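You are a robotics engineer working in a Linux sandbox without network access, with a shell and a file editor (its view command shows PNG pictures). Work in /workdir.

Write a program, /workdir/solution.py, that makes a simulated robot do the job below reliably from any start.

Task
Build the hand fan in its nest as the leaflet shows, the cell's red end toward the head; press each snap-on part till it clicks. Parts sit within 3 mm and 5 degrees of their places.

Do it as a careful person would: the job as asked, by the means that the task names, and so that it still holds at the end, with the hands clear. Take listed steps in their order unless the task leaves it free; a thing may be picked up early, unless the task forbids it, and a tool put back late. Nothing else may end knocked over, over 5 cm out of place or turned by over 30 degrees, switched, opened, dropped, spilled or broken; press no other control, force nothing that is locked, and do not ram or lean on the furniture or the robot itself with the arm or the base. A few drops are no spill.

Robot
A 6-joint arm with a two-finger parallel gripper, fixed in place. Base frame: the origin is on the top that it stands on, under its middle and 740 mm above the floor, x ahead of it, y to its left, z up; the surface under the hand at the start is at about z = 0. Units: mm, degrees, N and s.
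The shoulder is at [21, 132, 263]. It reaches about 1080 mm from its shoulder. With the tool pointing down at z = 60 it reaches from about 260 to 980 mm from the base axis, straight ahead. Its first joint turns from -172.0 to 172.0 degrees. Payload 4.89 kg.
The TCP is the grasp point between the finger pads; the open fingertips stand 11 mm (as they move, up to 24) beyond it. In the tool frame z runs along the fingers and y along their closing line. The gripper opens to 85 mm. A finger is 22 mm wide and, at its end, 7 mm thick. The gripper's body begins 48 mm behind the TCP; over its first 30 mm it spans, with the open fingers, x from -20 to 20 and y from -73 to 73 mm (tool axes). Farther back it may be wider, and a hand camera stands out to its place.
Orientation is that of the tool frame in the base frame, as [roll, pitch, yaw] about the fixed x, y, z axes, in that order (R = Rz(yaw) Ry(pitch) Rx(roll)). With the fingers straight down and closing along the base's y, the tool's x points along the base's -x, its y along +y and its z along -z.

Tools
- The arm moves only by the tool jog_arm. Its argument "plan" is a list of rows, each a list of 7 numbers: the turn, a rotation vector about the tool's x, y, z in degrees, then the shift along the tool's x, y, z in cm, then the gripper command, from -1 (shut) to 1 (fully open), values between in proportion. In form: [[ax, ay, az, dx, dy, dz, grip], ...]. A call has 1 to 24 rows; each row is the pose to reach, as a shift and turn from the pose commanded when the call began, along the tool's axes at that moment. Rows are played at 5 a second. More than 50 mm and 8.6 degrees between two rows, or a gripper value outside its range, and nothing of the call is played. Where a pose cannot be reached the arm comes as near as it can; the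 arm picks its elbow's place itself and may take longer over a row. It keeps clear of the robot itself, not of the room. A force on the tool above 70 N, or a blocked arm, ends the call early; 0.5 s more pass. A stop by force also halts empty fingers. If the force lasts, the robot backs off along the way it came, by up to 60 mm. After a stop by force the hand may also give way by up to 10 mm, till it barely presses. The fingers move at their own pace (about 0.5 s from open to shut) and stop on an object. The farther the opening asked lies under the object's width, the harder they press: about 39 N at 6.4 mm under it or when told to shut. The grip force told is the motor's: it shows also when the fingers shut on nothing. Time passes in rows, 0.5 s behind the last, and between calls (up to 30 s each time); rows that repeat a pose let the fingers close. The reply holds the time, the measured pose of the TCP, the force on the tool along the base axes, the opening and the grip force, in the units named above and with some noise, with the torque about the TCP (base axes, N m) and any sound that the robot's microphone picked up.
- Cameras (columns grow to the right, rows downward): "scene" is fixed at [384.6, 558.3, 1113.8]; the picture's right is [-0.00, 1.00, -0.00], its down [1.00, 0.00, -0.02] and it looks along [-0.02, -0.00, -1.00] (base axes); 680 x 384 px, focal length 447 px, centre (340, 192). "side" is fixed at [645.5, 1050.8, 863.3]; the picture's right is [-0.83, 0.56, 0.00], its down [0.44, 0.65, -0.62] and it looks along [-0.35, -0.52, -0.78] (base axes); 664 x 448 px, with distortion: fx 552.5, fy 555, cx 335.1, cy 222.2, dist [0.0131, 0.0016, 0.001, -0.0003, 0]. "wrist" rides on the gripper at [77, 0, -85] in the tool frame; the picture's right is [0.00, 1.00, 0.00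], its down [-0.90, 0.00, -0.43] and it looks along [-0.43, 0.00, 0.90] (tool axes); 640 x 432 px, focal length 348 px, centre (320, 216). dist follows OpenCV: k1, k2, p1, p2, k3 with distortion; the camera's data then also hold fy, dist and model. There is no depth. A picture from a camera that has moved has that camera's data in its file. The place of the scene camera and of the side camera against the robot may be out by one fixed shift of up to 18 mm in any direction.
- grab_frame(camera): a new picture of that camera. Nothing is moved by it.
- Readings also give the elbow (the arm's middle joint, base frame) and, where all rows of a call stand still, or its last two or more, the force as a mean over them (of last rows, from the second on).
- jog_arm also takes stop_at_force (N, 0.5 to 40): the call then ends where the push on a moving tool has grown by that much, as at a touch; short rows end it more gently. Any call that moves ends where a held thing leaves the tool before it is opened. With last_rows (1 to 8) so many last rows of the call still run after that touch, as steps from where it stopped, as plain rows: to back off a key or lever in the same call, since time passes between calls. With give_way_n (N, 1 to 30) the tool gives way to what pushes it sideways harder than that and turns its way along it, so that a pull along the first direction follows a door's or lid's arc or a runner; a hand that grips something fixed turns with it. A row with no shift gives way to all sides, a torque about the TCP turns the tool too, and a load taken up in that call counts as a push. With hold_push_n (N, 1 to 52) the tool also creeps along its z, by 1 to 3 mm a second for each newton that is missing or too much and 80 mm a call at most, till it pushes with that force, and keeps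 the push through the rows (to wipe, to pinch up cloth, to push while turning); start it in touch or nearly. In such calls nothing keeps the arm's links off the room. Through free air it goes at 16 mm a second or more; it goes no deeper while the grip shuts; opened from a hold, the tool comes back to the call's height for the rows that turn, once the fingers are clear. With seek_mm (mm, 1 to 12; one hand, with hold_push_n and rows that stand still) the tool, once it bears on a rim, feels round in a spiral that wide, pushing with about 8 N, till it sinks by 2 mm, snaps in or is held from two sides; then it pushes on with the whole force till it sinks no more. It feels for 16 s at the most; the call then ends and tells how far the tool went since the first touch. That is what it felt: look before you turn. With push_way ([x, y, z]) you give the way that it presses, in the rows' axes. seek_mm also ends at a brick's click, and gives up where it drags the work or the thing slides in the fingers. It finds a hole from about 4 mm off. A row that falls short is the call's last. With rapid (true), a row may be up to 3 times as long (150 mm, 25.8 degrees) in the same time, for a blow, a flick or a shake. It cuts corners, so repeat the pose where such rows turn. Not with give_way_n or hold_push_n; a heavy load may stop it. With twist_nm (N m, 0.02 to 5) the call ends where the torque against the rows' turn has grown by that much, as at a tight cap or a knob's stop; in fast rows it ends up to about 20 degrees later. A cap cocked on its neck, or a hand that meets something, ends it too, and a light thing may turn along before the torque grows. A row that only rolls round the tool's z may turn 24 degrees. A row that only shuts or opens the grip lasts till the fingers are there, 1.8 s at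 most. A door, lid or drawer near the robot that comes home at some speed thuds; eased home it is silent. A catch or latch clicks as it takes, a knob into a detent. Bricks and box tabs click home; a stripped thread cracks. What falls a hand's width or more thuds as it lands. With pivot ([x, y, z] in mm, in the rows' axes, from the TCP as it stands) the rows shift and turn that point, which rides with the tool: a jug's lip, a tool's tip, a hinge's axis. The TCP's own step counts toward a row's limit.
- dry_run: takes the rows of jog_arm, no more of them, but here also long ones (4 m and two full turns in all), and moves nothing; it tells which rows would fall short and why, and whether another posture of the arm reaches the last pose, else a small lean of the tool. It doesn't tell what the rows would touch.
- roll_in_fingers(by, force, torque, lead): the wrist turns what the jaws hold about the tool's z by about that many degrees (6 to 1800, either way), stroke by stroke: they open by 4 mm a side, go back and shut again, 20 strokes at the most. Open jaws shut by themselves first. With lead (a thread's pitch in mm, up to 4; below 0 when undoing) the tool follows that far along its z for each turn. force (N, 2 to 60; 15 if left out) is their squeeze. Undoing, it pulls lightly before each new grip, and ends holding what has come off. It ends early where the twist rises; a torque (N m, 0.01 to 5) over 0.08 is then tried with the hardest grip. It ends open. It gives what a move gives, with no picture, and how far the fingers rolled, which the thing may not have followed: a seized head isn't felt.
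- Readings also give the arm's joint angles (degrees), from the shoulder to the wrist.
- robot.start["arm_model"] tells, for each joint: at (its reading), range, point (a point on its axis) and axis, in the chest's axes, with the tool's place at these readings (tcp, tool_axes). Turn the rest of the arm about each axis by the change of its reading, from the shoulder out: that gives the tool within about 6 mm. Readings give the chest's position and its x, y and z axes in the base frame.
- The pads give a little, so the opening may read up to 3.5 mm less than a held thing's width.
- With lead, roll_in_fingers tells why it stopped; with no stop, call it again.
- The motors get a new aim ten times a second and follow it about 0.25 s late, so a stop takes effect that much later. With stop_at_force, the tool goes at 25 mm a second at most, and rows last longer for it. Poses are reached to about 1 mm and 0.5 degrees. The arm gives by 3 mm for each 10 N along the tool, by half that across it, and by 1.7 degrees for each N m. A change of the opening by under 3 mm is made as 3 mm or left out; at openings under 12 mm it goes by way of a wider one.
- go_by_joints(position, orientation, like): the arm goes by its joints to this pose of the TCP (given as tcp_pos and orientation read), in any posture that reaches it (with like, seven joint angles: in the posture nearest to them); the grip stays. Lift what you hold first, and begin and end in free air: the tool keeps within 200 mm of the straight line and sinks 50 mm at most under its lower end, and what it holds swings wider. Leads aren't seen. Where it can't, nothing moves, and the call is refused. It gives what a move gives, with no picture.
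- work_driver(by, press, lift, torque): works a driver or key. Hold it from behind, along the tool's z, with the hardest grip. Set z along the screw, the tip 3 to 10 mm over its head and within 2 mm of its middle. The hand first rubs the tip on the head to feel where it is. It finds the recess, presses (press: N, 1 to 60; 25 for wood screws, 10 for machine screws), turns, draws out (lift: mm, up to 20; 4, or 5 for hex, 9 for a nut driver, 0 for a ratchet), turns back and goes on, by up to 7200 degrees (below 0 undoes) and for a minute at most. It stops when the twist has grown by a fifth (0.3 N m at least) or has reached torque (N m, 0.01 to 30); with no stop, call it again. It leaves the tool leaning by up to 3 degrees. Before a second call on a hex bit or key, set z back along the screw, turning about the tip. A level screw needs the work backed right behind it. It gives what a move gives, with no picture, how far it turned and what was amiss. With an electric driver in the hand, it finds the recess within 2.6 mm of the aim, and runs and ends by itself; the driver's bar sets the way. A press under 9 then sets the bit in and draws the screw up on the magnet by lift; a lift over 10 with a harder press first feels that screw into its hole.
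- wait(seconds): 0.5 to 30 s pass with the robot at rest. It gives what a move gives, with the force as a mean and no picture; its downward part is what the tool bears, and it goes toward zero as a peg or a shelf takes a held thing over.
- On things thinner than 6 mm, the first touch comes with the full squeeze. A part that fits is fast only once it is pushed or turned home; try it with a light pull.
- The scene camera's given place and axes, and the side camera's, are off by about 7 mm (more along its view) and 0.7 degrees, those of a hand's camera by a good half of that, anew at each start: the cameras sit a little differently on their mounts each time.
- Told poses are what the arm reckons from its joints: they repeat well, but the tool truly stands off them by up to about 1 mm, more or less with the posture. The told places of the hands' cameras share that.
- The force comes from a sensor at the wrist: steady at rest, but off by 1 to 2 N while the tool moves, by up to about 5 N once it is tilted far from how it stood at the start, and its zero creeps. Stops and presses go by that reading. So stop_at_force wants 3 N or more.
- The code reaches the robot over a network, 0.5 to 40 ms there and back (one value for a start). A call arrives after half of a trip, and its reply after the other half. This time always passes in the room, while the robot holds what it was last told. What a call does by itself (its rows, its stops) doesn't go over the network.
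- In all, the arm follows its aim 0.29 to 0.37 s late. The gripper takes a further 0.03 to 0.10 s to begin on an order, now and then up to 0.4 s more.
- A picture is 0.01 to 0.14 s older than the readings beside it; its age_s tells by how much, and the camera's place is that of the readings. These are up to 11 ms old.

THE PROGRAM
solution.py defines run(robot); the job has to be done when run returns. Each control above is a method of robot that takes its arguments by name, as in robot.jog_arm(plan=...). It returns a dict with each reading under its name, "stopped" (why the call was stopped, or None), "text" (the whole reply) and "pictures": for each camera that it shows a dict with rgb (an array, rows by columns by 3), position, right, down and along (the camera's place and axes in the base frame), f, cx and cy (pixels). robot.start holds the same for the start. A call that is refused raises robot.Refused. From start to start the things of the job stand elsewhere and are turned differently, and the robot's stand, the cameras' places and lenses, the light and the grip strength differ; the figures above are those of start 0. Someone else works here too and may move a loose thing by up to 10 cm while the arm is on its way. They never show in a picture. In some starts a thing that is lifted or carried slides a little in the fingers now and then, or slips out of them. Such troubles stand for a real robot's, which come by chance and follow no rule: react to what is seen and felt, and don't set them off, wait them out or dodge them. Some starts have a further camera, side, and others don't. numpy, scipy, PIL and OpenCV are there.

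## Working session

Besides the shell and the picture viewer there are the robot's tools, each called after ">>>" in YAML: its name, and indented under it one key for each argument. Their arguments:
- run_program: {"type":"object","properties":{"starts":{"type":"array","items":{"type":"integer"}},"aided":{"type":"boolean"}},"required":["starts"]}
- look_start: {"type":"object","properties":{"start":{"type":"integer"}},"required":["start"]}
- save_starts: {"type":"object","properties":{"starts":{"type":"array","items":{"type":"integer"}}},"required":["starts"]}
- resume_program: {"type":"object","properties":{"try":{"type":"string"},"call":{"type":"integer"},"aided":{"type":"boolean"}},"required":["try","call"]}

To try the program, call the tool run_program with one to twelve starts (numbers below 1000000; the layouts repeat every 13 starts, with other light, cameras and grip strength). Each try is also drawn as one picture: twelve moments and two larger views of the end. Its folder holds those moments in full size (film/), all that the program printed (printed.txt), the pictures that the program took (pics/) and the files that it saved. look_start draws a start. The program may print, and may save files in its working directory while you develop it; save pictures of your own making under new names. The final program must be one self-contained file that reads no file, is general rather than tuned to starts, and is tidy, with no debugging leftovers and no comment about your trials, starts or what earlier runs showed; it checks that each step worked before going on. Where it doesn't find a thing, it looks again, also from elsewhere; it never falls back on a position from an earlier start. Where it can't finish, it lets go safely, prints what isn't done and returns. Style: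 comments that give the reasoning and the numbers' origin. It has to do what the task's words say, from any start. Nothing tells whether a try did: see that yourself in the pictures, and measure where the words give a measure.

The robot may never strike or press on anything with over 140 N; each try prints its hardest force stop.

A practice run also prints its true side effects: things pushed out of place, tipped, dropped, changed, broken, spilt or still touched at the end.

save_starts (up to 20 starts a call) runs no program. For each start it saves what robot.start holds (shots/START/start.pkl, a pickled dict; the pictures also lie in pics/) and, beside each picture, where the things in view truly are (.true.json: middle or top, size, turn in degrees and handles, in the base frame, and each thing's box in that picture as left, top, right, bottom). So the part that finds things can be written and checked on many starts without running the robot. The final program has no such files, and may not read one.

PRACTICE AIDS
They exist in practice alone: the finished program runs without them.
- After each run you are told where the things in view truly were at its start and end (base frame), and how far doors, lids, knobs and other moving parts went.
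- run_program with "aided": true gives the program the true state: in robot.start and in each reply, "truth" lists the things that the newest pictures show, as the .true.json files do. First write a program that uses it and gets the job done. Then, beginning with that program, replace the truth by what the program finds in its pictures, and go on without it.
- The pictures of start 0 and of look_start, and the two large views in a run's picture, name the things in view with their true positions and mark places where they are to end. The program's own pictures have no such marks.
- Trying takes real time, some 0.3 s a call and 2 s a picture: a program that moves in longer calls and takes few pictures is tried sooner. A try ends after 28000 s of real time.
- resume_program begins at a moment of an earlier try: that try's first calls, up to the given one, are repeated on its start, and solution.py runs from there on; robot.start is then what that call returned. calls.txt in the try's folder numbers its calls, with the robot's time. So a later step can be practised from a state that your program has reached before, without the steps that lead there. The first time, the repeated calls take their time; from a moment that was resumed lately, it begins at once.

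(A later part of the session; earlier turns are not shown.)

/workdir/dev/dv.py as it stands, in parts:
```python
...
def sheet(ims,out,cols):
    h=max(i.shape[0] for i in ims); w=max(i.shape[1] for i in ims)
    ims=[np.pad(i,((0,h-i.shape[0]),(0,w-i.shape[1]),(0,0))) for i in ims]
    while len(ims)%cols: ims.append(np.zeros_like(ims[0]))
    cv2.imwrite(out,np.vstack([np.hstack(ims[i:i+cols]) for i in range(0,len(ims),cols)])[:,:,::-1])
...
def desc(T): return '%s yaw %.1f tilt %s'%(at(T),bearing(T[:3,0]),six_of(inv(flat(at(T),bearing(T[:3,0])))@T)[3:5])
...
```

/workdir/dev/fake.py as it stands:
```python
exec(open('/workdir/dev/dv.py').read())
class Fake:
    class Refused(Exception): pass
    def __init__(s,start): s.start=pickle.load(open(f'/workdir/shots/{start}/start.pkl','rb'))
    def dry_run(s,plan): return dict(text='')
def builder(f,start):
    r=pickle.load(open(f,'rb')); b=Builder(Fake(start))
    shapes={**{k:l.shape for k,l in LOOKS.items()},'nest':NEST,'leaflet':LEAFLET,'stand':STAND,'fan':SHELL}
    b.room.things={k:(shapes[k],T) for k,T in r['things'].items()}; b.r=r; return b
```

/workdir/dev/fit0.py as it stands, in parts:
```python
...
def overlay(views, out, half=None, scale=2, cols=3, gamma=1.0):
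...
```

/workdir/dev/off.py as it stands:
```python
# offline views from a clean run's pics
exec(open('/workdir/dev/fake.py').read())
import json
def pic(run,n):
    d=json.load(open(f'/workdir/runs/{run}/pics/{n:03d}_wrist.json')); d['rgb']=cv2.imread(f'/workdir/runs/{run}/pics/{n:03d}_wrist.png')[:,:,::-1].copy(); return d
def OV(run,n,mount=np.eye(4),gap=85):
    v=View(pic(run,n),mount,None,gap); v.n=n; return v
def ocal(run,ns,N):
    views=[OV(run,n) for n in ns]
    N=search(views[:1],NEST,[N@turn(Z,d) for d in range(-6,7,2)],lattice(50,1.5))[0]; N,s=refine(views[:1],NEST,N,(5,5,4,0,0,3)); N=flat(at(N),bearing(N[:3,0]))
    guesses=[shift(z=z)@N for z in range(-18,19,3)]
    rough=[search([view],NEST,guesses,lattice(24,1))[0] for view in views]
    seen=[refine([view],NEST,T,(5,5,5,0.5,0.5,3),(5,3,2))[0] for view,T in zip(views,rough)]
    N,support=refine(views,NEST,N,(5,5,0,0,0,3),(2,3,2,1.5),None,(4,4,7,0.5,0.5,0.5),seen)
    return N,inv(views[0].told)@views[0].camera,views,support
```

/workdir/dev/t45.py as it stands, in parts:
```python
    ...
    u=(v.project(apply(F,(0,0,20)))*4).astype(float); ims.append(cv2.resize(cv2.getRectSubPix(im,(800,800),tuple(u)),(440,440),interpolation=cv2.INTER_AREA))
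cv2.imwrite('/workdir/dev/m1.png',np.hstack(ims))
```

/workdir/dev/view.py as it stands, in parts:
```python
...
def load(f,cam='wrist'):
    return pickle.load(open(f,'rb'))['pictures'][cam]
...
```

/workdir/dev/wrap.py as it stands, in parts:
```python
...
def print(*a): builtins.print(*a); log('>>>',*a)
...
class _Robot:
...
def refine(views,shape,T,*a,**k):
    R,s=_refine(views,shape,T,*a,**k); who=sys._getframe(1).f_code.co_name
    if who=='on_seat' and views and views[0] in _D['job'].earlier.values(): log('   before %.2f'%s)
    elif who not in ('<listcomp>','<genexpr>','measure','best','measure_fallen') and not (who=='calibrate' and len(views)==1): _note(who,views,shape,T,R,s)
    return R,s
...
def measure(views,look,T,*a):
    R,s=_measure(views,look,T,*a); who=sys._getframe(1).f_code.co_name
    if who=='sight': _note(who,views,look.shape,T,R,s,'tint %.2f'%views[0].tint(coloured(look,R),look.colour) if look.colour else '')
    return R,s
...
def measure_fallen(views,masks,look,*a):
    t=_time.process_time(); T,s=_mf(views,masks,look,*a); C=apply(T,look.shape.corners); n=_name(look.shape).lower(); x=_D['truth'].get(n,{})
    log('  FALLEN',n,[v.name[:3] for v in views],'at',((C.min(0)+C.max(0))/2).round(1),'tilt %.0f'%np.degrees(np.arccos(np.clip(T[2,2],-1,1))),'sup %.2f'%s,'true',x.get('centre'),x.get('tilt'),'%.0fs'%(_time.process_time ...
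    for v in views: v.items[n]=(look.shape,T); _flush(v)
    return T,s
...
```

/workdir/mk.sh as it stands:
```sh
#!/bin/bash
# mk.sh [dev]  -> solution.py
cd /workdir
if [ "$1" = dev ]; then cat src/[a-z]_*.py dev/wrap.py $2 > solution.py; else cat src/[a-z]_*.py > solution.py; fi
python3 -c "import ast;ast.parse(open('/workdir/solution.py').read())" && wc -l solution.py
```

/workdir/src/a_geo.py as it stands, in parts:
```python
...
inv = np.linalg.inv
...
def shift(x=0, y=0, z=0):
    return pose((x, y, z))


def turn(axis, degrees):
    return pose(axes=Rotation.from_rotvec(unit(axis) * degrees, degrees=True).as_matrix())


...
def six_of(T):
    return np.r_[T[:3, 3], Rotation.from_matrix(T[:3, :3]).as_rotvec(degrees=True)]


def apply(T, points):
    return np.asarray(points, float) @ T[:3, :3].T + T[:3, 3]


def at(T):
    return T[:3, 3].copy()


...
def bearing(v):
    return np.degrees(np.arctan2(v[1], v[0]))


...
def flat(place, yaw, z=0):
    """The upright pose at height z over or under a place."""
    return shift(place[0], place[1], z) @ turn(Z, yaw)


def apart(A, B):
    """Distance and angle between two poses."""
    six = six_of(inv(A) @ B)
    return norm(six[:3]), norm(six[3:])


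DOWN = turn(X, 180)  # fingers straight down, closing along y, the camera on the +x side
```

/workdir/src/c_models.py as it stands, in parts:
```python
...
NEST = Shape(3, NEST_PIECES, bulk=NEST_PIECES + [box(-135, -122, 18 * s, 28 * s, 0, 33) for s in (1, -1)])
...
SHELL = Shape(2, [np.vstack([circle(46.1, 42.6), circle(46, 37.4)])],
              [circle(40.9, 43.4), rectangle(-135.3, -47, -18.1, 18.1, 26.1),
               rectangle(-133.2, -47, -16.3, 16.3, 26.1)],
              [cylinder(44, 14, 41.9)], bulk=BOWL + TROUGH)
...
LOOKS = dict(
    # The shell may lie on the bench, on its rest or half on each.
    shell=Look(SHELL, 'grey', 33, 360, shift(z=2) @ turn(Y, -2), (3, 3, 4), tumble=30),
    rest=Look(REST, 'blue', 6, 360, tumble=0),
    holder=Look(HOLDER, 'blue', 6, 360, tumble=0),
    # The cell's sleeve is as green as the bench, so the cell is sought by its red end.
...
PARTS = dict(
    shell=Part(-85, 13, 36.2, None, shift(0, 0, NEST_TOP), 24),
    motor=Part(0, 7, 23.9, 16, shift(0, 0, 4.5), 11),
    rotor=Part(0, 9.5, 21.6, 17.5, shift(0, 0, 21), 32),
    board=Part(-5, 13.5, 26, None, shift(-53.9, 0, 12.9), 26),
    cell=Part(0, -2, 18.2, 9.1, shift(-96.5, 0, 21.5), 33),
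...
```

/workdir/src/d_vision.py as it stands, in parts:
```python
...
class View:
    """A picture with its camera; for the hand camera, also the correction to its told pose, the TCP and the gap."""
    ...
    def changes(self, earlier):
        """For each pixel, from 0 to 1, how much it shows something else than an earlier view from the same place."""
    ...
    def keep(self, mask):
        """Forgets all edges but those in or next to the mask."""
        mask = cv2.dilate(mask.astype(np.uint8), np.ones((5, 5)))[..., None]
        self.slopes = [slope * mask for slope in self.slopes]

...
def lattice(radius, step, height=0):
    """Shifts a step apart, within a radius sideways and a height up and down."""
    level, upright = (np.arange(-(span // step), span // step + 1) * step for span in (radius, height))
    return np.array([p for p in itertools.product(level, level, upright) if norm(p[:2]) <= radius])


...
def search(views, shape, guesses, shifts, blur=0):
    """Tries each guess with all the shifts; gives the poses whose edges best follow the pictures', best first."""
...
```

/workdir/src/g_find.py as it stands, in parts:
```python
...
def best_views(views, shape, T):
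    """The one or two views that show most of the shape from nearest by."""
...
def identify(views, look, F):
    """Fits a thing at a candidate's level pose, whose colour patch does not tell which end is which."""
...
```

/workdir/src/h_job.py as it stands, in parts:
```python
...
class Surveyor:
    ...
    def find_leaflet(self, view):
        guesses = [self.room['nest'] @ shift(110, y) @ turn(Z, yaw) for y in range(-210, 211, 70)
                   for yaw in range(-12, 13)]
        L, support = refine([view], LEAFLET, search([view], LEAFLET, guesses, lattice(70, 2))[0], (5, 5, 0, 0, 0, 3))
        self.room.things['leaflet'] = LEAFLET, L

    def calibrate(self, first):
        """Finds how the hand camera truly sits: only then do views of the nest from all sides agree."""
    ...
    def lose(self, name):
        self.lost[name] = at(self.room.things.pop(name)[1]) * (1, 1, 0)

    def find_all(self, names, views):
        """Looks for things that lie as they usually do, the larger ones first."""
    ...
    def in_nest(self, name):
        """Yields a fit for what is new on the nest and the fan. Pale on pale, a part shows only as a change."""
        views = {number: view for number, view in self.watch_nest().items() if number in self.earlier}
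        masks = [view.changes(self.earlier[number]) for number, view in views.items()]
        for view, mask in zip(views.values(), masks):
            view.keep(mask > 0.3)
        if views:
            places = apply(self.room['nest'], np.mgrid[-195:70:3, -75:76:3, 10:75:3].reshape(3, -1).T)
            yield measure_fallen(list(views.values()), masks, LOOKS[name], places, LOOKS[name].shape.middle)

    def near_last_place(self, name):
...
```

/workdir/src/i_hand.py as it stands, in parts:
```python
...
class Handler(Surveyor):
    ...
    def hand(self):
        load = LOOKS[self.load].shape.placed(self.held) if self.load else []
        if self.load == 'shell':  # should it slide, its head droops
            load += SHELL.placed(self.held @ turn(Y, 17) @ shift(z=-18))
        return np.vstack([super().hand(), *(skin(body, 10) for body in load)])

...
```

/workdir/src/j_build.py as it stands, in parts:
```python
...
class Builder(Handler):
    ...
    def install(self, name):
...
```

```bash
cd /workdir; cat > dev/t50.py <<'E'
exec(open('/workdir/dev/off.py').read())
run='062_start209'
N,m,cv_,s=ocal(run,[5,8,12,17,22],flat((622,-155,0),45))
print(desc(N),six_of(m),s)
views=[OV(run,n,m) for n in (94,98,101,105)]
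F,s=refine(views,NEST,N,(1,1,.4,.15,.15,.7),(5,3,2,1.5)); print('nest',six_of(inv(N)@F),s)
seat=flat(at(F),bearing(F[:3,0]))@PARTS['shell'].seat
rise,slant=2.5,3.5
guesses=[seat@shift(z=rise/2)@turn(Y,p) for p in np.linspace(-slant,slant,7)]
T=search(views,SHELL,guesses,lattice(2,1,rise/2))[0]
T,s=refine(views,SHELL,T,(2,2,2,2,2,2),(3,2,1.5)); print('shell',six_of(inv(seat)@T),s)
print('without',refine(cv_[1:],SHELL,T,(2,2,2,2,2,2),(3,2,1.5))[1])
T2,s=refine(views,SHELL,T,(4,4,4,5,5,5),(5,3,2,1.5)); print('shell',six_of(inv(seat)@T2),s)
overlay(views,SHELL,T2,scale=1,cols=2)
views=[OV(run,n,m) for n in (108,111,115,118)]
T2,s=refine(views,SHELL,T2,(4,4,4,5,5,5),(5,3,2,1.5)); print('shell',six_of(inv(seat)@T2),s)
E
python3 dev/t50.py; grep -h "fit on_seat SHELL" runs/0[56]*/log.txt | cut -c1-200 | head -50
```

```text
[ 623.  -155.6    0. ] yaw 44.7 tilt [0. 0.] [-4.98  1.71  5.04 -0.   -0.24 -0.23] 0.9560384032339565
nest [-0.05  0.02  0.2   0.01 -0.07  0.04] 0.6400765794511806
shell [-0.1   2.81  0.81  3.23 -0.05  0.64] 0.8684486373165619
without 0.12257726558407543
shell [-0.13  2.84  0.82  3.28 -0.02  0.65] 0.8774227344159246
shell [-0.1   2.77  0.79  3.21 -0.06  0.64] 0.8691099476439791
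   fit on_seat SHELL ['017', '018', '019', '020'] [ 379.95 -500.05   12.16] yaw -0.3 tilt [ 0.04 -0.01] moved [-0.14 -0.01 -0.29  0.04 -0.01 -0.15] sup 0.86 
   fit on_seat SHELL ['017', '018', '019', '020'] [169.43 550.22  12.  ] yaw -179.8 tilt [ 0.08 -0.04] moved [ 0.14  0.09 -0.45  0.08 -0.04  0.13] sup 0.80 
   fit on_seat SHELL ['019', '020', '021', '022'] [119.53 550.75  11.99] yaw 179.9 tilt [ 0.05 -0.04] moved [-0.06  0.11 -0.46  0.05  1.13 -0.01] sup 0.80 
   fit on_seat SHELL ['017', '018', '019', '020'] [169.4  550.08  12.05] yaw -179.7 tilt [ 0.01 -0.03] moved [-0.14  0.08 -0.4   0.01 -0.03  0.18] sup 0.85 
   fit on_seat SHELL ['018', '019', '020', '021'] [ 69.76 550.2   12.33] yaw -179.9 tilt [0.05 0.04] moved [-0.21  0.1  -0.12  0.05  0.04  0.27] sup 0.80 
   fit on_seat SHELL ['017', '018', '019', '020'] [ 170.52 -448.51   12.05] yaw 179.6 tilt [ 0.09 -0.04] moved [ 0.    0.13 -0.4   0.09 -0.04  0.13] sup 0.85 
   fit on_seat SHELL ['016', '017', '018', '019'] [ 497.95 -380.07   12.04] yaw -90.5 tilt [0.07 0.09] moved [-0.05  0.11 -0.41  0.07  0.09 -0.06] sup 0.83 
   fit on_seat SHELL ['016', '017', '018', '019'] [550.17  29.9   11.92] yaw 89.9 tilt [ 0.04 -0.12] moved [ 0.05 -0.04 -0.53  0.04  1.04  0.14] sup 0.80 
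   fit on_seat SHELL ['036', '037', '038', '039'] [ 498.44 -379.75   12.27] yaw -90.4 tilt [-0.03  0.11] moved [-0.22  0.12 -0.18 -0.03  0.11 -0.12] sup 0.82 
   fit on_seat SHELL ['017', '018', '019', '020'] [ 621.99 -155.12   11.95] yaw 45.1 tilt [0.12 0.03] moved [-0.07  0.02 -0.5   0.12  0.03 -0.05] sup 0.82 
   fit on_seat SHELL ['017', '018', '019', '020'] [169.93 500.3   12.16] yaw 179.8 tilt [0.2  0.01] moved [-0.15  0.2  -0.29  0.2   0.01 -0.01] sup 0.86 
   fit on_seat SHELL ['017', '018', '019', '020'] [ 622.12 -155.01   11.67] yaw 45.1 tilt [ 0.08 -0.06] moved [ 0.03 -0.01 -0.78  0.09  1.11  0.16] sup 0.80 
   fit on_seat SHELL ['018', '019', '020', '021'] [118.15 499.72  12.19] yaw -179.6 tilt [0.03 0.03] moved [-0.14  0.07 -0.26  0.03  0.03  0.1 ] sup 0.85 
   fit on_seat SHELL ['018', '019', '020', '021'] [ 379.94 -499.84   11.74] yaw 0.2 tilt [ 0.12 -0.07] moved [-0.02  0.08 -0.71  0.12 -0.07  0.11] sup 0.79 
   fit on_seat SHELL ['017', '018', '019', '020'] [168.67 550.    12.28] yaw -179.6 tilt [0.21 0.13] moved [-0.2   0.23 -0.17  0.21  0.13  0.01] sup 0.86 
   fit on_seat SHELL ['016', '017', '018', '019'] [ 499.66 -379.42   11.99] yaw -89.2 tilt [-0.07  0.02] moved [ 0.04  0.14 -0.46 -0.07  0.02  0.22] sup 0.87 
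   fit on_seat SHELL ['018', '019', '020', '021'] [119.74 500.66  11.76] yaw 179.8 tilt [-0.46 -0.  ] moved [ 0.18 -0.26 -0.69 -0.46 -0.    0.17] sup 0.78 
   fit on_seat SHELL ['016', '017', '018', '019'] [ 499.12 -379.75   11.7 ] yaw -89.5 tilt [-0.51 -0.11] moved [ 0.23 -0.16 -0.75 -0.51 -0.11  0.14] sup 0.76 
   fit on_seat SHELL ['019', '020', '021', '022'] [119.69 550.62  11.42] yaw 180.0 tilt [ 0.2 -0.2] moved [-0.47  0.11 -1.02  0.21  0.97  0.21] sup 0.78 
   fit on_seat SHELL ['016', '017', '018', '019'] [550.31  29.91  12.14] yaw 89.4 tilt [-0.01  0.05] moved [-0.11 -0.03 -0.31 -0.01  0.05 -0.13] sup 0.85 
   fit on_seat SHELL ['016', '017', '018', '019'] [ 498.59 -379.2    12.03] yaw -90.4 tilt [-0.01  0.17] moved [-0.09  0.17 -0.42 -0.01  0.17 -0.01] sup 0.82 
   fit on_seat SHELL ['016', '017', '018', '019'] [ 622.24 -155.18   12.08] yaw 45.1 tilt [ 0.21 -0.  ] moved [ 0.01  0.01 -0.37  0.21 -0.   -0.16] sup 0.89 
   fit on_seat SHELL ['016', '017', '018', '019'] [169.35 499.5   12.05] yaw -180.0 tilt [0.12 0.04] moved [-0.03  0.08 -0.4   0.12  0.04  0.02] sup 0.84 
   fit on_seat SHELL ['018', '019', '020', '021'] [ 622.36 -156.29   11.84] yaw 44.5 tilt [0.23 0.1 ] moved [-0.03  0.1  -0.61  0.23  0.1   0.25] sup 0.86 
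   fit on_seat SHELL ['017', '018', '019', '020'] [169.63 549.66  12.32] yaw -179.8 tilt [0.01 0.04] moved [ 0.07  0.08 -0.13  0.01  0.04  0.04] sup 0.82 
   fit on_seat SHELL ['018', '019', '020', '021'] [ 70.21 550.45  12.26] yaw 179.8 tilt [0.03 0.19] moved [-0.18  0.14 -0.19  0.03  0.19 -0.08] sup 0.85 
   fit on_seat SHELL ['016', '017', '018', '019'] [ 169.91 -450.1    11.68] yaw -179.9 tilt [ 0.3  -0.17] moved [ 0.29  0.09 -0.77  0.3  -0.17 -0.08] sup 0.79 
   fit on_seat SHELL ['026', '027', '028', '029'] [ 380.37 -499.67   12.17] yaw 0.1 tilt [0.11 0.02] moved [-0.19 -0.01 -0.28  0.11  0.02 -0.13] sup 0.87 
   fit on_seat SHELL ['016', '017', '018', '019'] [ 500.23 -379.95   12.3 ] yaw -89.8 tilt [-0.   0.1] moved [-0.12  0.15 -0.15 -0.    0.1  -0.01] sup 0.84 
   fit on_seat SHELL ['017', '018', '019', '020'] [ 621.68 -155.03   12.17] yaw 45.0 tilt [0.25 0.11] moved [-0.22  0.05 -0.28  0.25  0.11 -0.1 ] sup 0.83 
```

```bash
cd /workdir; cat > dev/t51.py <<'E'
exec(open('/workdir/dev/off.py').read())
run='062_start209'
N,m,cv_,s=ocal(run,[5,8,12,17,22],flat((622,-155,0),45))
vs=[OV(run,n,m) for n in (5,8,12,17,22,26,30,33,37,40,44,47,52,56)]
F=flat((405,-42,0),21)@shift(47)
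T,s=identify(vs,LOOKS['shell'],F); print('survey',desc(T),s)
v60,v64=OV(run,60,m,50),OV(run,64,m,50)
T1,s=measure([v60],LOOKS['shell'],T,9,12); print('60',desc(T1),s, 'hand',desc(v60.hand@DOWN))
T2,s=measure([v64],LOOKS['shell'],T1,4,3); print('64',desc(T2),s,'hand',desc(v64.hand@DOWN))
T3,s=refine([v60,v64]+best_views(vs,SHELL,T),SHELL,T2,(4,4,4,5,5,5)); print('all',desc(T3),s)
for gap in (31,32,33):
    v=OV(run,71,m,gap); held=inv(v64.hand)@T2; held[1,3]=0
    sq=np.diag([1,gap/36.2,1,1]); G=v.hand@held@sq
    for fr in ((3,1,2,1,3,2),(3,3,2,6,3,2)):
        T4,s=refine([v],SHELL,G,fr,(5,3,2,1.5),v.hand@shift(z=20)); print(gap,six_of(inv(v.hand@held)@T4@inv(sq)),s)
overlay([v],SHELL,T4,scale=2,cols=1)
E
python3 dev/t51.py; grep -h "fit in_hand SHELL" runs/0[56]*/log.txt | cut -c1-200 | head -50
```

```text
survey [450.94 -24.49   6.08] yaw 20.9 tilt [-1.21 -6.58] 0.8316532258064516
60 [451.95 -24.17   8.17] yaw 20.9 tilt [-0.99 -6.9 ] 0.9703264094955489 hand [366.84 -54.78  71.95] yaw 20.4 tilt [-1.19 -6.59]
64 [452.04 -24.04   8.22] yaw 20.9 tilt [-1.11 -6.96] 0.934375 hand [368.91 -55.16  33.92] yaw 20.3 tilt [-0.85 -6.95]
all [451.94 -24.25   8.01] yaw 20.9 tilt [-1.38 -6.91] 0.8426488456865128
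31 [ 1.29 -0.01  2.39 -0.32 -0.9  -0.6 ] 0.7439446366782007
31 [ 1.28 -0.07  2.39 -0.46 -0.9  -0.6 ] 0.7647058823529411
32 [-0.32 -0.18 -0.71 -0.51  0.02 -0.08] 0.5780730897009967
32 [-0.35 -0.3  -0.76 -0.79  0.04 -0.07] 0.574750830564784
33 [-1.97 -0.27 -3.85 -0.28  0.96 -0.61] 0.645367412140575
33 [-1.99 -0.27 -3.87 -0.29  0.96 -0.62] 0.645367412140575
   fit in_hand SHELL ['016'] [ 381.2  -501.04   32.57] yaw -0.2 tilt [ 0.07 -0.49] moved [ 1.16  0.1   1.27  0.1  -0.42 -0.01] sup 0.80 
   fit in_hand SHELL ['016'] [169.53 551.01  33.11] yaw -179.8 tilt [-0.46 -0.15] moved [ 0.42  0.18  0.62 -0.14 -0.15  0.07] sup 0.83 
   fit in_hand SHELL ['018'] [119.46 551.72  31.06] yaw 179.9 tilt [-0.24 -0.07] moved [ 0.15 -0.18 -0.45 -0.16 -0.19 -0.09] sup 0.79 
   fit in_hand SHELL ['016'] [167.46 550.23  33.82] yaw -179.7 tilt [-0.02 -0.6 ] moved [ 1.3   0.21  1.83 -0.04 -0.76  0.15] sup 0.78 
   fit in_hand SHELL ['017'] [ 69.6  550.34  32.39] yaw -180.0 tilt [-0.12 -0.69] moved [ 0.4   0.13  0.41  0.02 -0.53  0.01] sup 0.79 
   fit in_hand SHELL ['016'] [ 168.95 -448.52   32.51] yaw 179.1 tilt [-0.32 -0.52] moved [ 0.81 -0.67  0.58 -0.34 -0.56 -0.54] sup 0.79 
   fit in_hand SHELL ['015'] [ 497.85 -380.41   32.62] yaw -90.6 tilt [-0.64 -0.65] moved [ 0.43 -0.63  0.67 -0.67 -0.71 -0.34] sup 0.80 
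   fit in_hand SHELL ['015'] [551.13  30.91  32.61] yaw 89.3 tilt [-0.23 -0.12] moved [ 0.62 -0.32  0.14 -0.04 -0.06 -0.21] sup 0.82 
   fit in_hand SHELL ['015'] [ 497.96 -379.73   32.28] yaw -90.4 tilt [-1.26  0.26] moved [-1.48 -0.44 -1.7  -1.24  1.27 -0.08] sup 0.13 
   fit in_hand SHELL ['025'] [ 497.79 -381.36   35.51] yaw -91.0 tilt [-0.44 -1.41] moved [ 0.77 -0.09  1.05 -0.4  -0.75 -0.41] sup 0.12 
   fit in_hand SHELL ['035'] [ 497.16 -380.45   30.96] yaw -90.6 tilt [-1.4  -0.03] moved [ 0.02 -0.89 -1.94 -1.27  0.28 -0.24] sup 0.83 
   fit in_hand SHELL ['016'] [ 622.32 -154.51   32.62] yaw 45.3 tilt [-0.12 -0.03] moved [ 0.43 -0.06  0.08 -0.03 -0.11  0.04] sup 0.82 
   fit in_hand SHELL ['016'] [171.23 501.05  29.46] yaw 179.5 tilt [-0.34  2.34] moved [-1.3  -0.4  -2.4  -0.4   2.08 -0.16] sup 0.79 
   fit in_hand SHELL ['016'] [ 622.54 -155.53   32.33] yaw 44.9 tilt [-1.48 -0.66] moved [ 0.09 -0.82  0.4  -1.43 -0.56 -0.11] sup 0.82 
   fit in_hand SHELL ['017'] [118.53 499.28  31.32] yaw -179.2 tilt [0.36 0.52] moved [-0.22  0.57 -1.07  0.46  0.61  0.29] sup 0.84 
   fit in_hand SHELL ['017'] [ 381.38 -499.05   31.93] yaw 0.4 tilt [ 0.23 -0.39] moved [ 0.48  0.3   0.08  0.3  -0.15  0.04] sup 0.78 
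   fit in_hand SHELL ['016'] [168.12 550.87  32.89] yaw -179.7 tilt [-0.05 -0.65] moved [ 0.54  0.28  0.9   0.03 -0.46  0.29] sup 0.86 
   fit in_hand SHELL ['015'] [ 499.79 -380.38   34.05] yaw -89.1 tilt [-1.25 -0.9 ] moved [ 0.83  0.15  1.12 -1.16 -0.69  0.51] sup 0.82 
   fit in_hand SHELL ['017'] [119.4  500.91  33.65] yaw 179.2 tilt [-0.24 -0.77] moved [ 1.14 -0.8   1.67 -0.24 -0.97 -0.56] sup 0.75 
   fit in_hand SHELL ['015'] [ 500.38 -379.63   31.36] yaw -89.0 tilt [ 1.  -0.1] moved [-0.13  1.54 -0.96  1.14 -0.01  0.73] sup 0.75 
   fit in_hand SHELL ['018'] [119.99 550.97  32.69] yaw 179.5 tilt [-0.27 -0.43] moved [ 0.69  0.29  1.17  0.01 -0.77 -0.09] sup 0.87 
   fit in_hand SHELL ['015'] [551.08  30.15  32.65] yaw 89.0 tilt [-0.07 -0.32] moved [ 0.74 -0.46  0.43  0.13 -0.23 -0.31] sup 0.82 
   fit in_hand SHELL ['015'] [ 497.18 -379.19   31.86] yaw -90.9 tilt [-0.78  0.26] moved [ 0.2  -1.05 -0.51 -0.73  0.08 -0.43] sup 0.73 
   fit in_hand SHELL ['015'] [ 622.6  -154.61   32.62] yaw 45.4 tilt [ 0.06 -0.53] moved [ 0.34  0.27  0.25  0.01 -0.29  0.23] sup 0.85 
   fit in_hand SHELL ['015'] [168.84 499.61  31.92] yaw -179.8 tilt [-0.65  0.15] moved [ 0.08  0.04 -0.56 -0.76  0.17  0.11] sup 0.75 
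   fit in_hand SHELL ['017'] [ 623.46 -156.79   32.22] yaw 43.5 tilt [-0.95 -0.41] moved [ 0.28 -1.26  0.07 -0.79 -0.28 -0.91] sup 0.78 
   fit in_hand SHELL ['016'] [169.09 549.93  32.36] yaw -179.9 tilt [-0.21 -0.73] moved [ 0.57  0.03  0.55 -0.14 -0.65  0.07] sup 0.82 
   fit in_hand SHELL ['017'] [ 69.33 550.94  32.15] yaw 179.7 tilt [-0.61 -0.3 ] moved [ 0.52 -0.5   0.87 -0.56 -0.31 -0.2 ] sup 0.83 
   fit in_hand SHELL ['015'] [ 170.67 -449.75   30.75] yaw -180.0 tilt [-0.07  0.54] moved [-0.19  0.37 -0.99 -0.06  0.49  0.16] sup 0.74 
   fit in_hand SHELL ['015'] [ 380.41 -499.81   34.64] yaw -0.1 tilt [ 0.2  -1.24] moved [ 0.31 -0.35  2.43  0.16 -1.13 -0.4 ] sup 0.47 
   fit in_hand SHELL ['025'] [ 381.18 -498.47   32.09] yaw 0.5 tilt [ 2.28 -0.7 ] moved [ 0.17  1.26 -0.42  2.26 -0.55  0.35] sup 0.87 
   fit in_hand SHELL ['015'] [ 501.22 -381.26   32.35] yaw -89.4 tilt [-0.47 -0.47] moved [ 0.48  0.06  0.33 -0.44 -0.45  0.24] sup 0.79 
   fit in_hand SHELL ['016'] [ 622.6  -155.28   32.48] yaw 45.0 tilt [-0.12 -0.25] moved [ 0.19 -0.42  0.6  -0.11 -0.38 -0.07] sup 0.80 
```

```bash
cd /workdir; cat > dev/t52.py <<'E'
exec(open('/workdir/dev/off.py').read())
import time
run='062_start209'
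N,m,cv_,s=ocal(run,[5,8,12,17,22],flat((622,-155,0),45))
seat=N@PARTS['shell'].seat
views=[OV(run,n,m) for n in (108,111,115,118)]
earlier=[min(cv_[1:],key=lambda e:sum(apart(e.hand,v.hand))) for v in views]
masks=[v.changes(e) for v,e in zip(views,earlier)]
for v,k in zip(views,masks): v.keep(k>0.3)
places=apply(N,np.mgrid[-195:70:3,-75:76:3,10:75:3].reshape(3,-1).T)
_search=search
def search(views,shape,guesses,*a):
    r=_search(views,shape,guesses,*a); print(len(guesses),apply(inv(N)@guesses[0],shape.middle),'->',six_of(inv(seat)@r[0])); return r
t=time.time();T,s=measure_fallen(views,masks,LOOKS['shell'],places,SHELL.middle); print(six_of(inv(seat)@T),s,time.time()-t,SHELL.middle,SHELL.radius)
sheet([np.dstack([k*255]*3).astype(np.uint8) for k in masks],'/workdir/dev/m1.png',2)
E
python3 dev/t52.py
```

```text
3172 [ 6.  0. 10.] -> [ 24.     7.65 -23.55 -16.14  13.48  10.15]
60 [-16.6    7.42  20.64] -> [ 18.02  -5.32 -21.43  13.48  16.14  -9.62]
10 [-16.84  -0.31  20.6 ] -> [ 20.87   0.15 -19.75   0.98  12.47  -0.89]
[  20.03   -2.28   29.42 -178.41   -0.99   -1.02] 0.3473053892215569 41.73540759086609 [-47.    0.   21.5] 95.45286795062786
```

View /workdir/dev/m1.png

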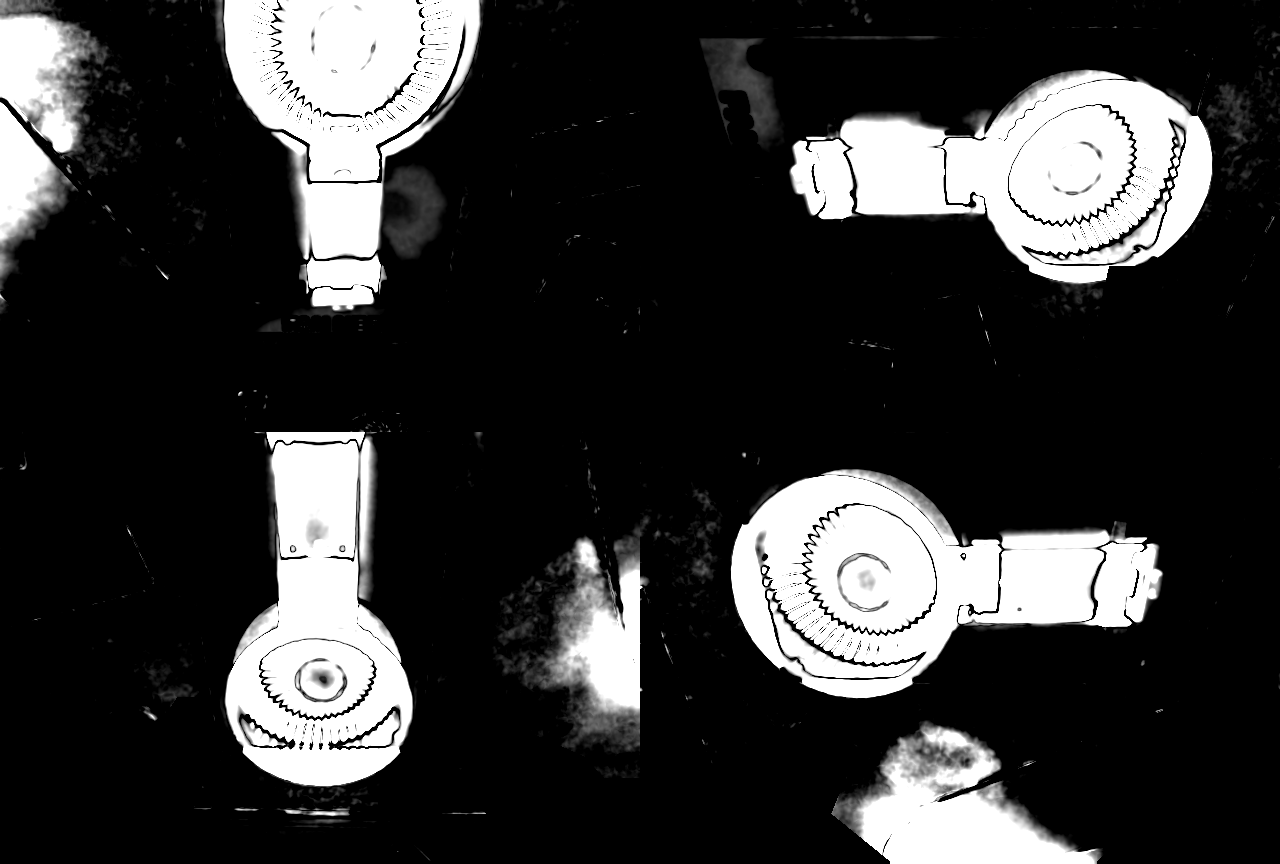

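```bash
cd /workdir; cat dev/ed.py; python3 - <<'E'
exec(open('/workdir/dev/ed.py').read())
p='/workdir/src/h_job.py'
s=open(p).read()
old="""            yield measure_fallen(list(views.values()), masks, LOOKS[name], places, LOOKS[name].shape.middle)
"""
new="""            # The change is densest at a part's middle, or at the shell's broad head.
            anchor = LOOKS[name].shape.middle * (name != 'shell', 1, 1)
            yield measure_fallen(list(views.values()), masks, LOOKS[name], places, anchor)
"""
assert old in s
open(p,'w').write(s.replace(old,new))
E
sed -i 's/places,SHELL.middle)/places,SHELL.middle*(0,1,1))/' dev/t52.py; python3 dev/t52.py
cat > dev/x11.py <<'E'

def run(robot):
    r=robot.start
    print({k:r[k] for k in ('tcp_pos','orientation','wrist_force','ft_torque','finger_gap','grip_force')})
    robot.grab_frame(camera='wrist')
E
./mk.sh dev dev/x11.py
```

```text
def edit(f,*pairs):
    f='/workdir/'+f; s=open(f).read()
    for a,b in pairs:
        if isinstance(a,tuple):
            i=s.index(a[0]); j=s.index(a[1],i) if a[1] else len(s); s=s[:i]+b+s[j:]
        else:
            assert a in s,(f,a[:60]); s=s.replace(a,b)
    open(f,'w').write(s)
3172 [-27.39  33.08  10.  ] -> [ 3.54  8.77 -1.79 13.53 -3.59  0.27]
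60 [-44.69   3.87  28.33] -> [ 0.78  4.15 -0.27  6.77 -1.8   0.27]
10 [-47.16   1.03  34.39] -> [-0.14  2.8  -1.21  3.22 -0.06  0.68]
[-0.15  2.8   0.79  3.22 -0.06  0.68] 0.8664921465968587 43.5591299533844 [-47.    0.   21.5] 95.45286795062786
2039 solution.py
```

>>> resume_program:
  try: "062_start209"
  call: 71

```text
start 209: the program ran to its end; ended at 117 s after 1 calls; force stops 0; side effects: hf shell is still touched; picture: runs/063_start209/film.png
truly, at the start (base frame, mm): rear shell middle [405.0, -42.0, 23.0], turned -69.0 degrees; circuit board middle [777.0, -448.0, 3.0], turned 113.0 degrees; fan motor middle [352.0, 98.0, 12.0], turned -170.0 degrees; small rotor middle [198.0, 54.0, 8.0], turned 135.0 degrees; battery cell middle [653.0, -418.0, 15.0], turned -57.0 degrees; handle cover middle [681.0, -296.0, 10.0], turned -121.0 degrees; speed knob middle [839.0, -423.0, 5.0], turned -144.0 degrees; tail loop middle [380.0, -298.0, 12.0], turned -138.0 degrees; front guard middle [425.0, -411.0, 6.0], turned 59.0 degrees; hub cap middle [747.0, -210.0, 5.0], turned -102.0 degrees; cell holder middle [641.0, -399.0, 7.0], turned -57.0 degrees; shell rest middle [404.0, -108.0, 8.0], turned -15.0 degrees
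truly, at the end (base frame, mm): rear shell middle [589.0, -190.0, 33.0], turned -45.0 degrees; circuit board middle [777.0, -448.0, 3.0], turned 113.0 degrees; fan motor middle [352.0, 98.0, 12.0], turned -170.0 degrees; small rotor middle [198.0, 54.0, 8.0], turned 135.0 degrees; battery cell middle [653.0, -418.0, 15.0], turned -57.0 degrees; handle cover middle [681.0, -296.0, 10.0], turned -121.0 degrees; speed knob middle [839.0, -423.0, 5.0], turned -144.0 degrees; tail loop middle [380.0, -298.0, 12.0], turned -138.0 degrees; front guard middle [425.0, -411.0, 6.0], turned 59.0 degrees; hub cap middle [747.0, -210.0, 5.0], turned -102.0 degrees; shell rest middle [404.0, -108.0, 8.0], turned -15.0 degrees; cell holder middle [641.0, -399.0, 7.0], turned -57.0 degrees; hand fan leaflet middle [787.0, 7.0, 133.0], turned -46.0 degrees
{'tcp_pos': [562.5, -216.0, 49.1], 'orientation': [-179.4, 0.1, 44.9], 'wrist_force': [-0.6, 1.1, 3.0], 'ft_torque': [-0.27, 0.06, 0.0], 'finger_gap': 31.7, 'grip_force': 32.1}
```

>>> resume_program:
  try: "062_start209"
  call: 72

```text
start 209: the program ran to its end; ended at 118 s after 1 calls; force stops 0; side effects: none; picture: runs/064_start209/film.png
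truly, at the start (base frame, mm): rear shell middle [405.0, -42.0, 23.0], turned -69.0 degrees; circuit board middle [777.0, -448.0, 3.0], turned 113.0 degrees; fan motor middle [352.0, 98.0, 12.0], turned -170.0 degrees; small rotor middle [198.0, 54.0, 8.0], turned 135.0 degrees; battery cell middle [653.0, -418.0, 15.0], turned -57.0 degrees; handle cover middle [681.0, -296.0, 10.0], turned -121.0 degrees; speed knob middle [839.0, -423.0, 5.0], turned -144.0 degrees; tail loop middle [380.0, -298.0, 12.0], turned -138.0 degrees; front guard middle [425.0, -411.0, 6.0], turned 59.0 degrees; hub cap middle [747.0, -210.0, 5.0], turned -102.0 degrees; cell holder middle [641.0, -399.0, 7.0], turned -57.0 degrees; shell rest middle [404.0, -108.0, 8.0], turned -15.0 degrees
truly, at the end (base frame, mm): rear shell middle [588.0, -188.0, 34.0], turned -44.0 degrees; circuit board middle [777.0, -448.0, 3.0], turned 113.0 degrees; fan motor middle [352.0, 98.0, 12.0], turned -170.0 degrees; small rotor middle [198.0, 54.0, 8.0], turned 135.0 degrees; battery cell middle [653.0, -418.0, 15.0], turned -57.0 degrees; handle cover middle [681.0, -296.0, 10.0], turned -121.0 degrees; speed knob middle [839.0, -423.0, 5.0], turned -144.0 degrees; tail loop middle [380.0, -298.0, 12.0], turned -138.0 degrees; front guard middle [425.0, -411.0, 6.0], turned 59.0 degrees; hub cap middle [747.0, -210.0, 5.0], turned -102.0 degrees; shell rest middle [404.0, -108.0, 8.0], turned -15.0 degrees; cell holder middle [641.0, -399.0, 7.0], turned -57.0 degrees; hand fan leaflet middle [787.0, 7.0, 133.0], turned -46.0 degrees
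{'tcp_pos': [562.2, -215.8, 48.2], 'orientation': [-179.4, 0.0, 44.8], 'wrist_force': [-0.1, 0.5, 0.4], 'ft_torque': [-0.1, 0.0, 0.0], 'finger_gap': 43.5, 'grip_force': 0.0}
```

>>> resume_program:
  try: "062_start209"
  call: 73

```text
start 209: the program ran to its end; ended at 119 s after 1 calls; force stops 0; side effects: none; picture: runs/065_start209/film.png
truly, at the start (base frame, mm): rear shell middle [405.0, -42.0, 23.0], turned -69.0 degrees; circuit board middle [777.0, -448.0, 3.0], turned 113.0 degrees; fan motor middle [352.0, 98.0, 12.0], turned -170.0 degrees; small rotor middle [198.0, 54.0, 8.0], turned 135.0 degrees; battery cell middle [653.0, -418.0, 15.0], turned -57.0 degrees; handle cover middle [681.0, -296.0, 10.0], turned -121.0 degrees; speed knob middle [839.0, -423.0, 5.0], turned -144.0 degrees; tail loop middle [380.0, -298.0, 12.0], turned -138.0 degrees; front guard middle [425.0, -411.0, 6.0], turned 59.0 degrees; hub cap middle [747.0, -210.0, 5.0], turned -102.0 degrees; cell holder middle [641.0, -399.0, 7.0], turned -57.0 degrees; shell rest middle [404.0, -108.0, 8.0], turned -15.0 degrees
truly, at the end (base frame, mm): rear shell middle [588.0, -188.0, 34.0], turned -44.0 degrees; circuit board middle [777.0, -448.0, 3.0], turned 113.0 degrees; fan motor middle [352.0, 98.0, 12.0], turned -170.0 degrees; small rotor middle [198.0, 54.0, 8.0], turned 135.0 degrees; battery cell middle [653.0, -418.0, 15.0], turned -57.0 degrees; handle cover middle [681.0, -296.0, 10.0], turned -121.0 degrees; speed knob middle [839.0, -423.0, 5.0], turned -144.0 degrees; tail loop middle [380.0, -298.0, 12.0], turned -138.0 degrees; front guard middle [425.0, -411.0, 6.0], turned 59.0 degrees; hub cap middle [747.0, -210.0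, 5.0], turned -102.0 degrees; shell rest middle [404.0, -108.0, 8.0], turned -15.0 degrees; cell holder middle [641.0, -399.0, 7.0], turned -57.0 degrees; hand fan leaflet middle [787.0, 7.0, 133.0], turned -46.0 degrees
{'tcp_pos': [562.2, -215.8, 83.6], 'orientation': [-179.4, 0.0, 44.9], 'wrist_force': [0.4, 1.1, -0.2], 'ft_torque': [-0.18, 0.08, 0.0], 'finger_gap': 43.5, 'grip_force': 0.0}
```

```bash
cd /workdir; cat > dev/x12.py <<'E'

# resume a clean run: state rebuilt from its pictures
import json
def _pic(run,n):
    d=json.load(open(f'/workdir/runs/{run}/pics/{n:03d}_wrist.json')); d['rgb']=cv2.imread(f'/workdir/runs/{run}/pics/{n:03d}_wrist.png')[:,:,::-1].copy(); return d
def _OV(run,n,mount=np.eye(4),gap=85):
    return View(_pic(run,n),mount,None,gap)
def run(robot):
    R='062_start209'
    s0=pickle.load(open('/workdir/shots/209/start.pkl','rb'))
    r=_Robot(robot); now=dict(robot.start)
    r.start={**s0,**{k:v for k,v in now.items() if k not in('pictures','arm_model')}}
    b=Builder(r); b.room.things['nest']=NEST,flat((623,-155.6,0),44.7)
    vs=[_OV(R,n) for n in (5,8,12,17,22)]
    b.find_leaflet(vs[0]); b.views_round=lambda *a,**k: iter(vs[1:]); b.calibrate(vs[0]); del b.views_round
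    b.find_leaflet(vs[0]); b.find_all(b.loose,vs+[_OV(R,n,b.mount) for n in (26,30,33,37,40,44,47,52,56)])
    b.lose('shell'); b.lost['shell']=at(b.room['nest'])
    try:
        for n in ('shell','motor','rotor'): b.install(n)
    except Exception: print(traceback.format_exc())
E
./mk.sh dev dev/x12.py; ls shots | tr '\n' ' '
```

```text
2054 solution.py
0 1 10 11 12 13 14 15 16 17 18 19 2 20 21 22 23 24 25 26 27 28 29 3 30 31 32 4 5 6 7 8 9 
```

>>> save_starts:
  starts: [209]

```text
shots/209: start.pkl, pics/000_scene.true.json, pics/000_wrist.true.json, pics/000_side.true.json
```

>>> resume_program:
  try: "062_start209"
  call: 73

```text
start 209: the program ran to its end; ended at 504 s after 229 calls; force stops 0; side effects: none; picture: runs/067_start209/film.png
truly, at the start (base frame, mm): rear shell middle [405.0, -42.0, 23.0], turned -69.0 degrees; circuit board middle [777.0, -448.0, 3.0], turned 113.0 degrees; fan motor middle [352.0, 98.0, 12.0], turned -170.0 degrees; small rotor middle [198.0, 54.0, 8.0], turned 135.0 degrees; battery cell middle [653.0, -418.0, 15.0], turned -57.0 degrees; handle cover middle [681.0, -296.0, 10.0], turned -121.0 degrees; speed knob middle [839.0, -423.0, 5.0], turned -144.0 degrees; tail loop middle [380.0, -298.0, 12.0], turned -138.0 degrees; front guard middle [425.0, -411.0, 6.0], turned 59.0 degrees; hub cap middle [747.0, -210.0, 5.0], turned -102.0 degrees; cell holder middle [641.0, -399.0, 7.0], turned -57.0 degrees; shell rest middle [404.0, -108.0, 8.0], turned -15.0 degrees
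truly, at the end (base frame, mm): rear shell middle [588.0, -189.0, 33.0], turned -45.0 degrees; circuit board middle [777.0, -448.0, 3.0], turned 113.0 degrees; fan motor middle [622.0, -156.0, 29.0], turned 55.0 degrees; small rotor middle [621.0, -155.0, 41.0], turned 85.0 degrees; battery cell middle [653.0, -418.0, 15.0], turned -57.0 degrees; handle cover middle [681.0, -296.0, 10.0], turned -121.0 degrees; speed knob middle [839.0, -423.0, 5.0], turned -144.0 degrees; tail loop middle [380.0, -298.0, 12.0], turned -138.0 degrees; front guard middle [425.0, -411.0, 6.0], turned 59.0 degrees; hub cap middle [747.0, -210.0, 5.0], turned -102.0 degrees; shell rest middle [404.0, -108.0, 8.0], turned -15.0 degrees; cell holder middle [641.0, -399.0, 7.0], turned -57.0 degrees; hand fan leaflet middle [787.0, 7.0, 133.0], turned -46.0 degrees
rotor: stopped in row 1: the held thing left the tool; the commanded pose is now the measured one
```

```bash
cd /workdir; cut -c1-220 runs/067_start209/log.txt | head -60
```

```text
   fit find_leaflet LEAFLET [''] [710.08 -49.75   0.  ] yaw 42.9 tilt [0. 0.] moved [1.94 1.92 0.   0.   0.   0.22] sup 0.93 
   fit calibrate NEST ['', '', '', '', ''] [ 623.03 -155.63    0.  ] yaw 44.7 tilt [0. 0.] moved [-0.   -0.05  0.    0.    0.   -0.02] sup 0.96 
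   fit find_leaflet LEAFLET [''] [723.56 -61.81   0.  ] yaw 43.2 tilt [0. 0.] moved [0.55 0.13 0.   0.   0.   0.48] sup 0.98 
  find_all missing []
== shell call 0 t 119.1 MB 368
   fit refit NEST ['001', '002', '003', '004'] [ 622.42 -155.48    0.1 ] yaw 44.7 tilt [ 0.05 -0.13] moved [-0.32  0.54  0.1   0.05 -0.13 -0.01] sup 0.62 
   fit on_seat SHELL ['001', '002', '003', '004'] [ 620.53 -153.37   12.65] yaw 45.4 tilt [ 3.22 -0.18] moved [-0.56  2.12  0.21  3.23  1.01  0.66] sup 0.84 
   before 0.14
  FALLEN shell ['005', '006', '007', '008'] at [ 588.9 -188.1   34.5] tilt 3 sup 0.87 true None None 49s
   fit sight SHELL ['009'] [ 620.81 -153.83   12.68] yaw 45.3 tilt [2.41 0.01] moved [ 0.05 -0.66 -1.52  2.41  2.01 -0.21] sup 0.86 tint 1.00
   fit sight SHELL ['010'] [ 620.62 -153.62   13.11] yaw 45.4 tilt [ 3.21 -0.05] moved [ 0.02  0.31  0.41  0.79 -0.06  0.08] sup 0.88 tint 1.00
  take shell True lean 2 w 36 gap 31.7 call 34
   fit in_hand SHELL ['011'] [ 622.34 -155.     32.06] yaw 44.5 tilt [-0.1  -0.33] moved [ 0.55 -0.13  0.28  0.14 -0.33 -0.24] sup 0.84 
   fit refit NEST ['011'] [ 622.14 -155.84    0.01] yaw 44.7 tilt [-0.01 -0.1 ] moved [-0.46 -0.06  0.01 -0.01 -0.1   0.04] sup 0.85 
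  press 1.3(-0.2,-0.1) 0.4(0.3,-0.1)F4,1,0 0.3(0.5,-0.3)F8,-0,1  gap 31.7
   fit refit NEST ['012', '013', '014', '015'] [ 622.5  -155.48    0.19] yaw 44.7 tilt [ 0.05 -0.17] moved [ 0.51  0.01  0.19  0.05 -0.17 -0.04] sup 0.64 
   fit on_seat SHELL ['012', '013', '014', '015'] [ 622.74 -155.51   11.93] yaw 44.7 tilt [-0.21 -0.14] moved [ 0.15 -0.18 -0.52 -0.21 -0.14  0.02] sup 0.85 
   before 0.13
  on seat shell
   fit refit SHELL ['016', '017', '018', '019'] [ 622.48 -155.51   11.91] yaw 44.7 tilt [-0.08 -0.13] moved [-0.18  0.17 -0.29 -0.08 -0.13  0.02] sup 0.85 
== motor call 79 t 269.0 MB 368
   fit sight MOTOR ['020'] [351.75  98.19   0.08] yaw 0.0 tilt [0. 0.] moved [-0.54 -0.23  0.05  0.    0.    0.  ] sup 0.88 tint 0.78
   fit sight MOTOR ['021'] [351.51  98.39   0.16] yaw 0.0 tilt [0. 0.] moved [-0.24  0.2   0.07  0.    0.    0.  ] sup 0.69 tint 0.70
  take motor True lean 0 w 24 gap 23.7 call 88
   fit in_hand MOTOR ['022'] [ 622.96 -155.46   31.04] yaw -135.5 tilt [-0.16  0.92] moved [-0.32  0.2  -0.02 -0.08  0.65 -0.  ] sup 0.69 
   fit refit SHELL ['022'] [ 622.29 -155.69   12.32] yaw 44.7 tilt [-0.01 -0.04] moved [-0.26  0.01  0.12 -0.01 -0.04 -0.03] sup 0.85 
  press 1.5(0.6,-0.0) 1.1(-0.1,0.0)F5,1,-0 1.0(-0.0,-0.3)F7,-1,1 1.0(-0.0,-0.3)F12,-0,1 1.0(0.1,-0.3)F14,-1,1 .. 0.9(0.1,-0.3)F22,-1,4 0.7(0.1,-0.3)F26,-1,2 0.2(-0.0,0.3)F27,-1,3 CLICK gap 23.7
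   fit refit FAN ['023', '024', '025', '026'] [ 622.43 -155.58   11.99] yaw 44.6 tilt [ 0.05 -0.06] moved [ 0.17 -0.02 -0.21  0.05 -0.06 -0.08] sup 0.88 
== rotor call 124 t 335.7 MB 368
  take rotor False False gap 85.1 call 124
   fit sight ROTOR ['027'] [199.2   53.87   0.04] yaw -13.1 tilt [0. 0.] moved [ 0.19 -1.64  0.01  0.    0.   -0.19] sup 0.92 tint 0.78
   fit sight ROTOR ['028'] [199.45  54.26  -0.01] yaw -13.0 tilt [0. 0.] moved [ 0.15  0.44 -0.05  0.    0.    0.05] sup 0.93 tint 0.78
  take rotor True lean 50 w 22 gap 21.8 call 132
  put aside [ 290.18 -369.73   68.2 ]
   fit sight ROTOR ['029'] [ 290.8  -357.6     0.04] yaw -89.4 tilt [0. 0.] moved [-1.07  1.79  0.04  0.    0.   -0.02] sup 0.97 tint 0.75
   fit sight ROTOR ['030'] [ 290.77 -357.67    0.1 ] yaw -89.4 tilt [0. 0.] moved [ 0.07 -0.02  0.06  0.    0.   -0.07] sup 0.93 tint 0.73
  take rotor True lean 0 w 22 gap 10.9 call 147
   #149 STOP stopped in row 1: the held thing left the tool; the commanded pose is now the measured one HEARD None F [-0.2, 0.7, -0.3] gap 11.2 tcp [291.4, -357.8, 48.8]
>>> rotor: stopped in row 1: the held thing left the tool; the commanded pose is now the measured one
  FALLEN rotor ['034', '035', '036', '037'] at [ 291.2 -357.7    8.3] tilt 0 sup 0.91 true None None 11s
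   fit sight ROTOR ['038'] [ 291.03 -358.09    0.09] yaw -161.4 tilt [0. 0.] moved [0.24 0.37 0.09 0.   0.   0.12] sup 0.93 tint 0.76
   fit sight ROTOR ['039'] [ 291.01 -358.14    0.17] yaw -161.4 tilt [0. 0.] moved [0.04 0.04 0.08 0.   0.   0.02] sup 0.91 tint 0.75
  take rotor True lean 0 w 22 gap 22.1 call 185
   fit in_hand ROTOR ['040'] [ 622.53 -156.06   52.49] yaw -135.1 tilt [0.01 0.12] moved [0.03 0.21 0.03 0.02 0.11 0.13] sup 0.89 
   fit refit FAN ['040'] [ 622.07 -155.55   12.34] yaw 44.6 tilt [ 0.05 -0.05] moved [-0.24  0.28  0.14  0.05 -0.05 -0.01] sup 0.80 
  press 1.4(-0.2,0.0) 1.3(-0.2,-0.1)F5,1,1 1.3(0.1,-0.2)F10,-2,2 1.3(-0.0,-0.2)F11,1,1 1.4(-0.1,-0.1)F16,-2,2 .. 1.2(-0.3,-0.2)F33,-1,5 1.1(-0.2,-0.0)F34,-2,3 -0.3(-0.2,0.0)F37,-0,4 CLICK gap 22.1
   fit refit FAN ['041', '042', '043', '044'] [ 622.49 -155.48   11.91] yaw 44.6 tilt [-0.01 -0.07] moved [ 0.35 -0.25 -0.29 -0.01 -0.07 -0.03] sup 0.85 
```

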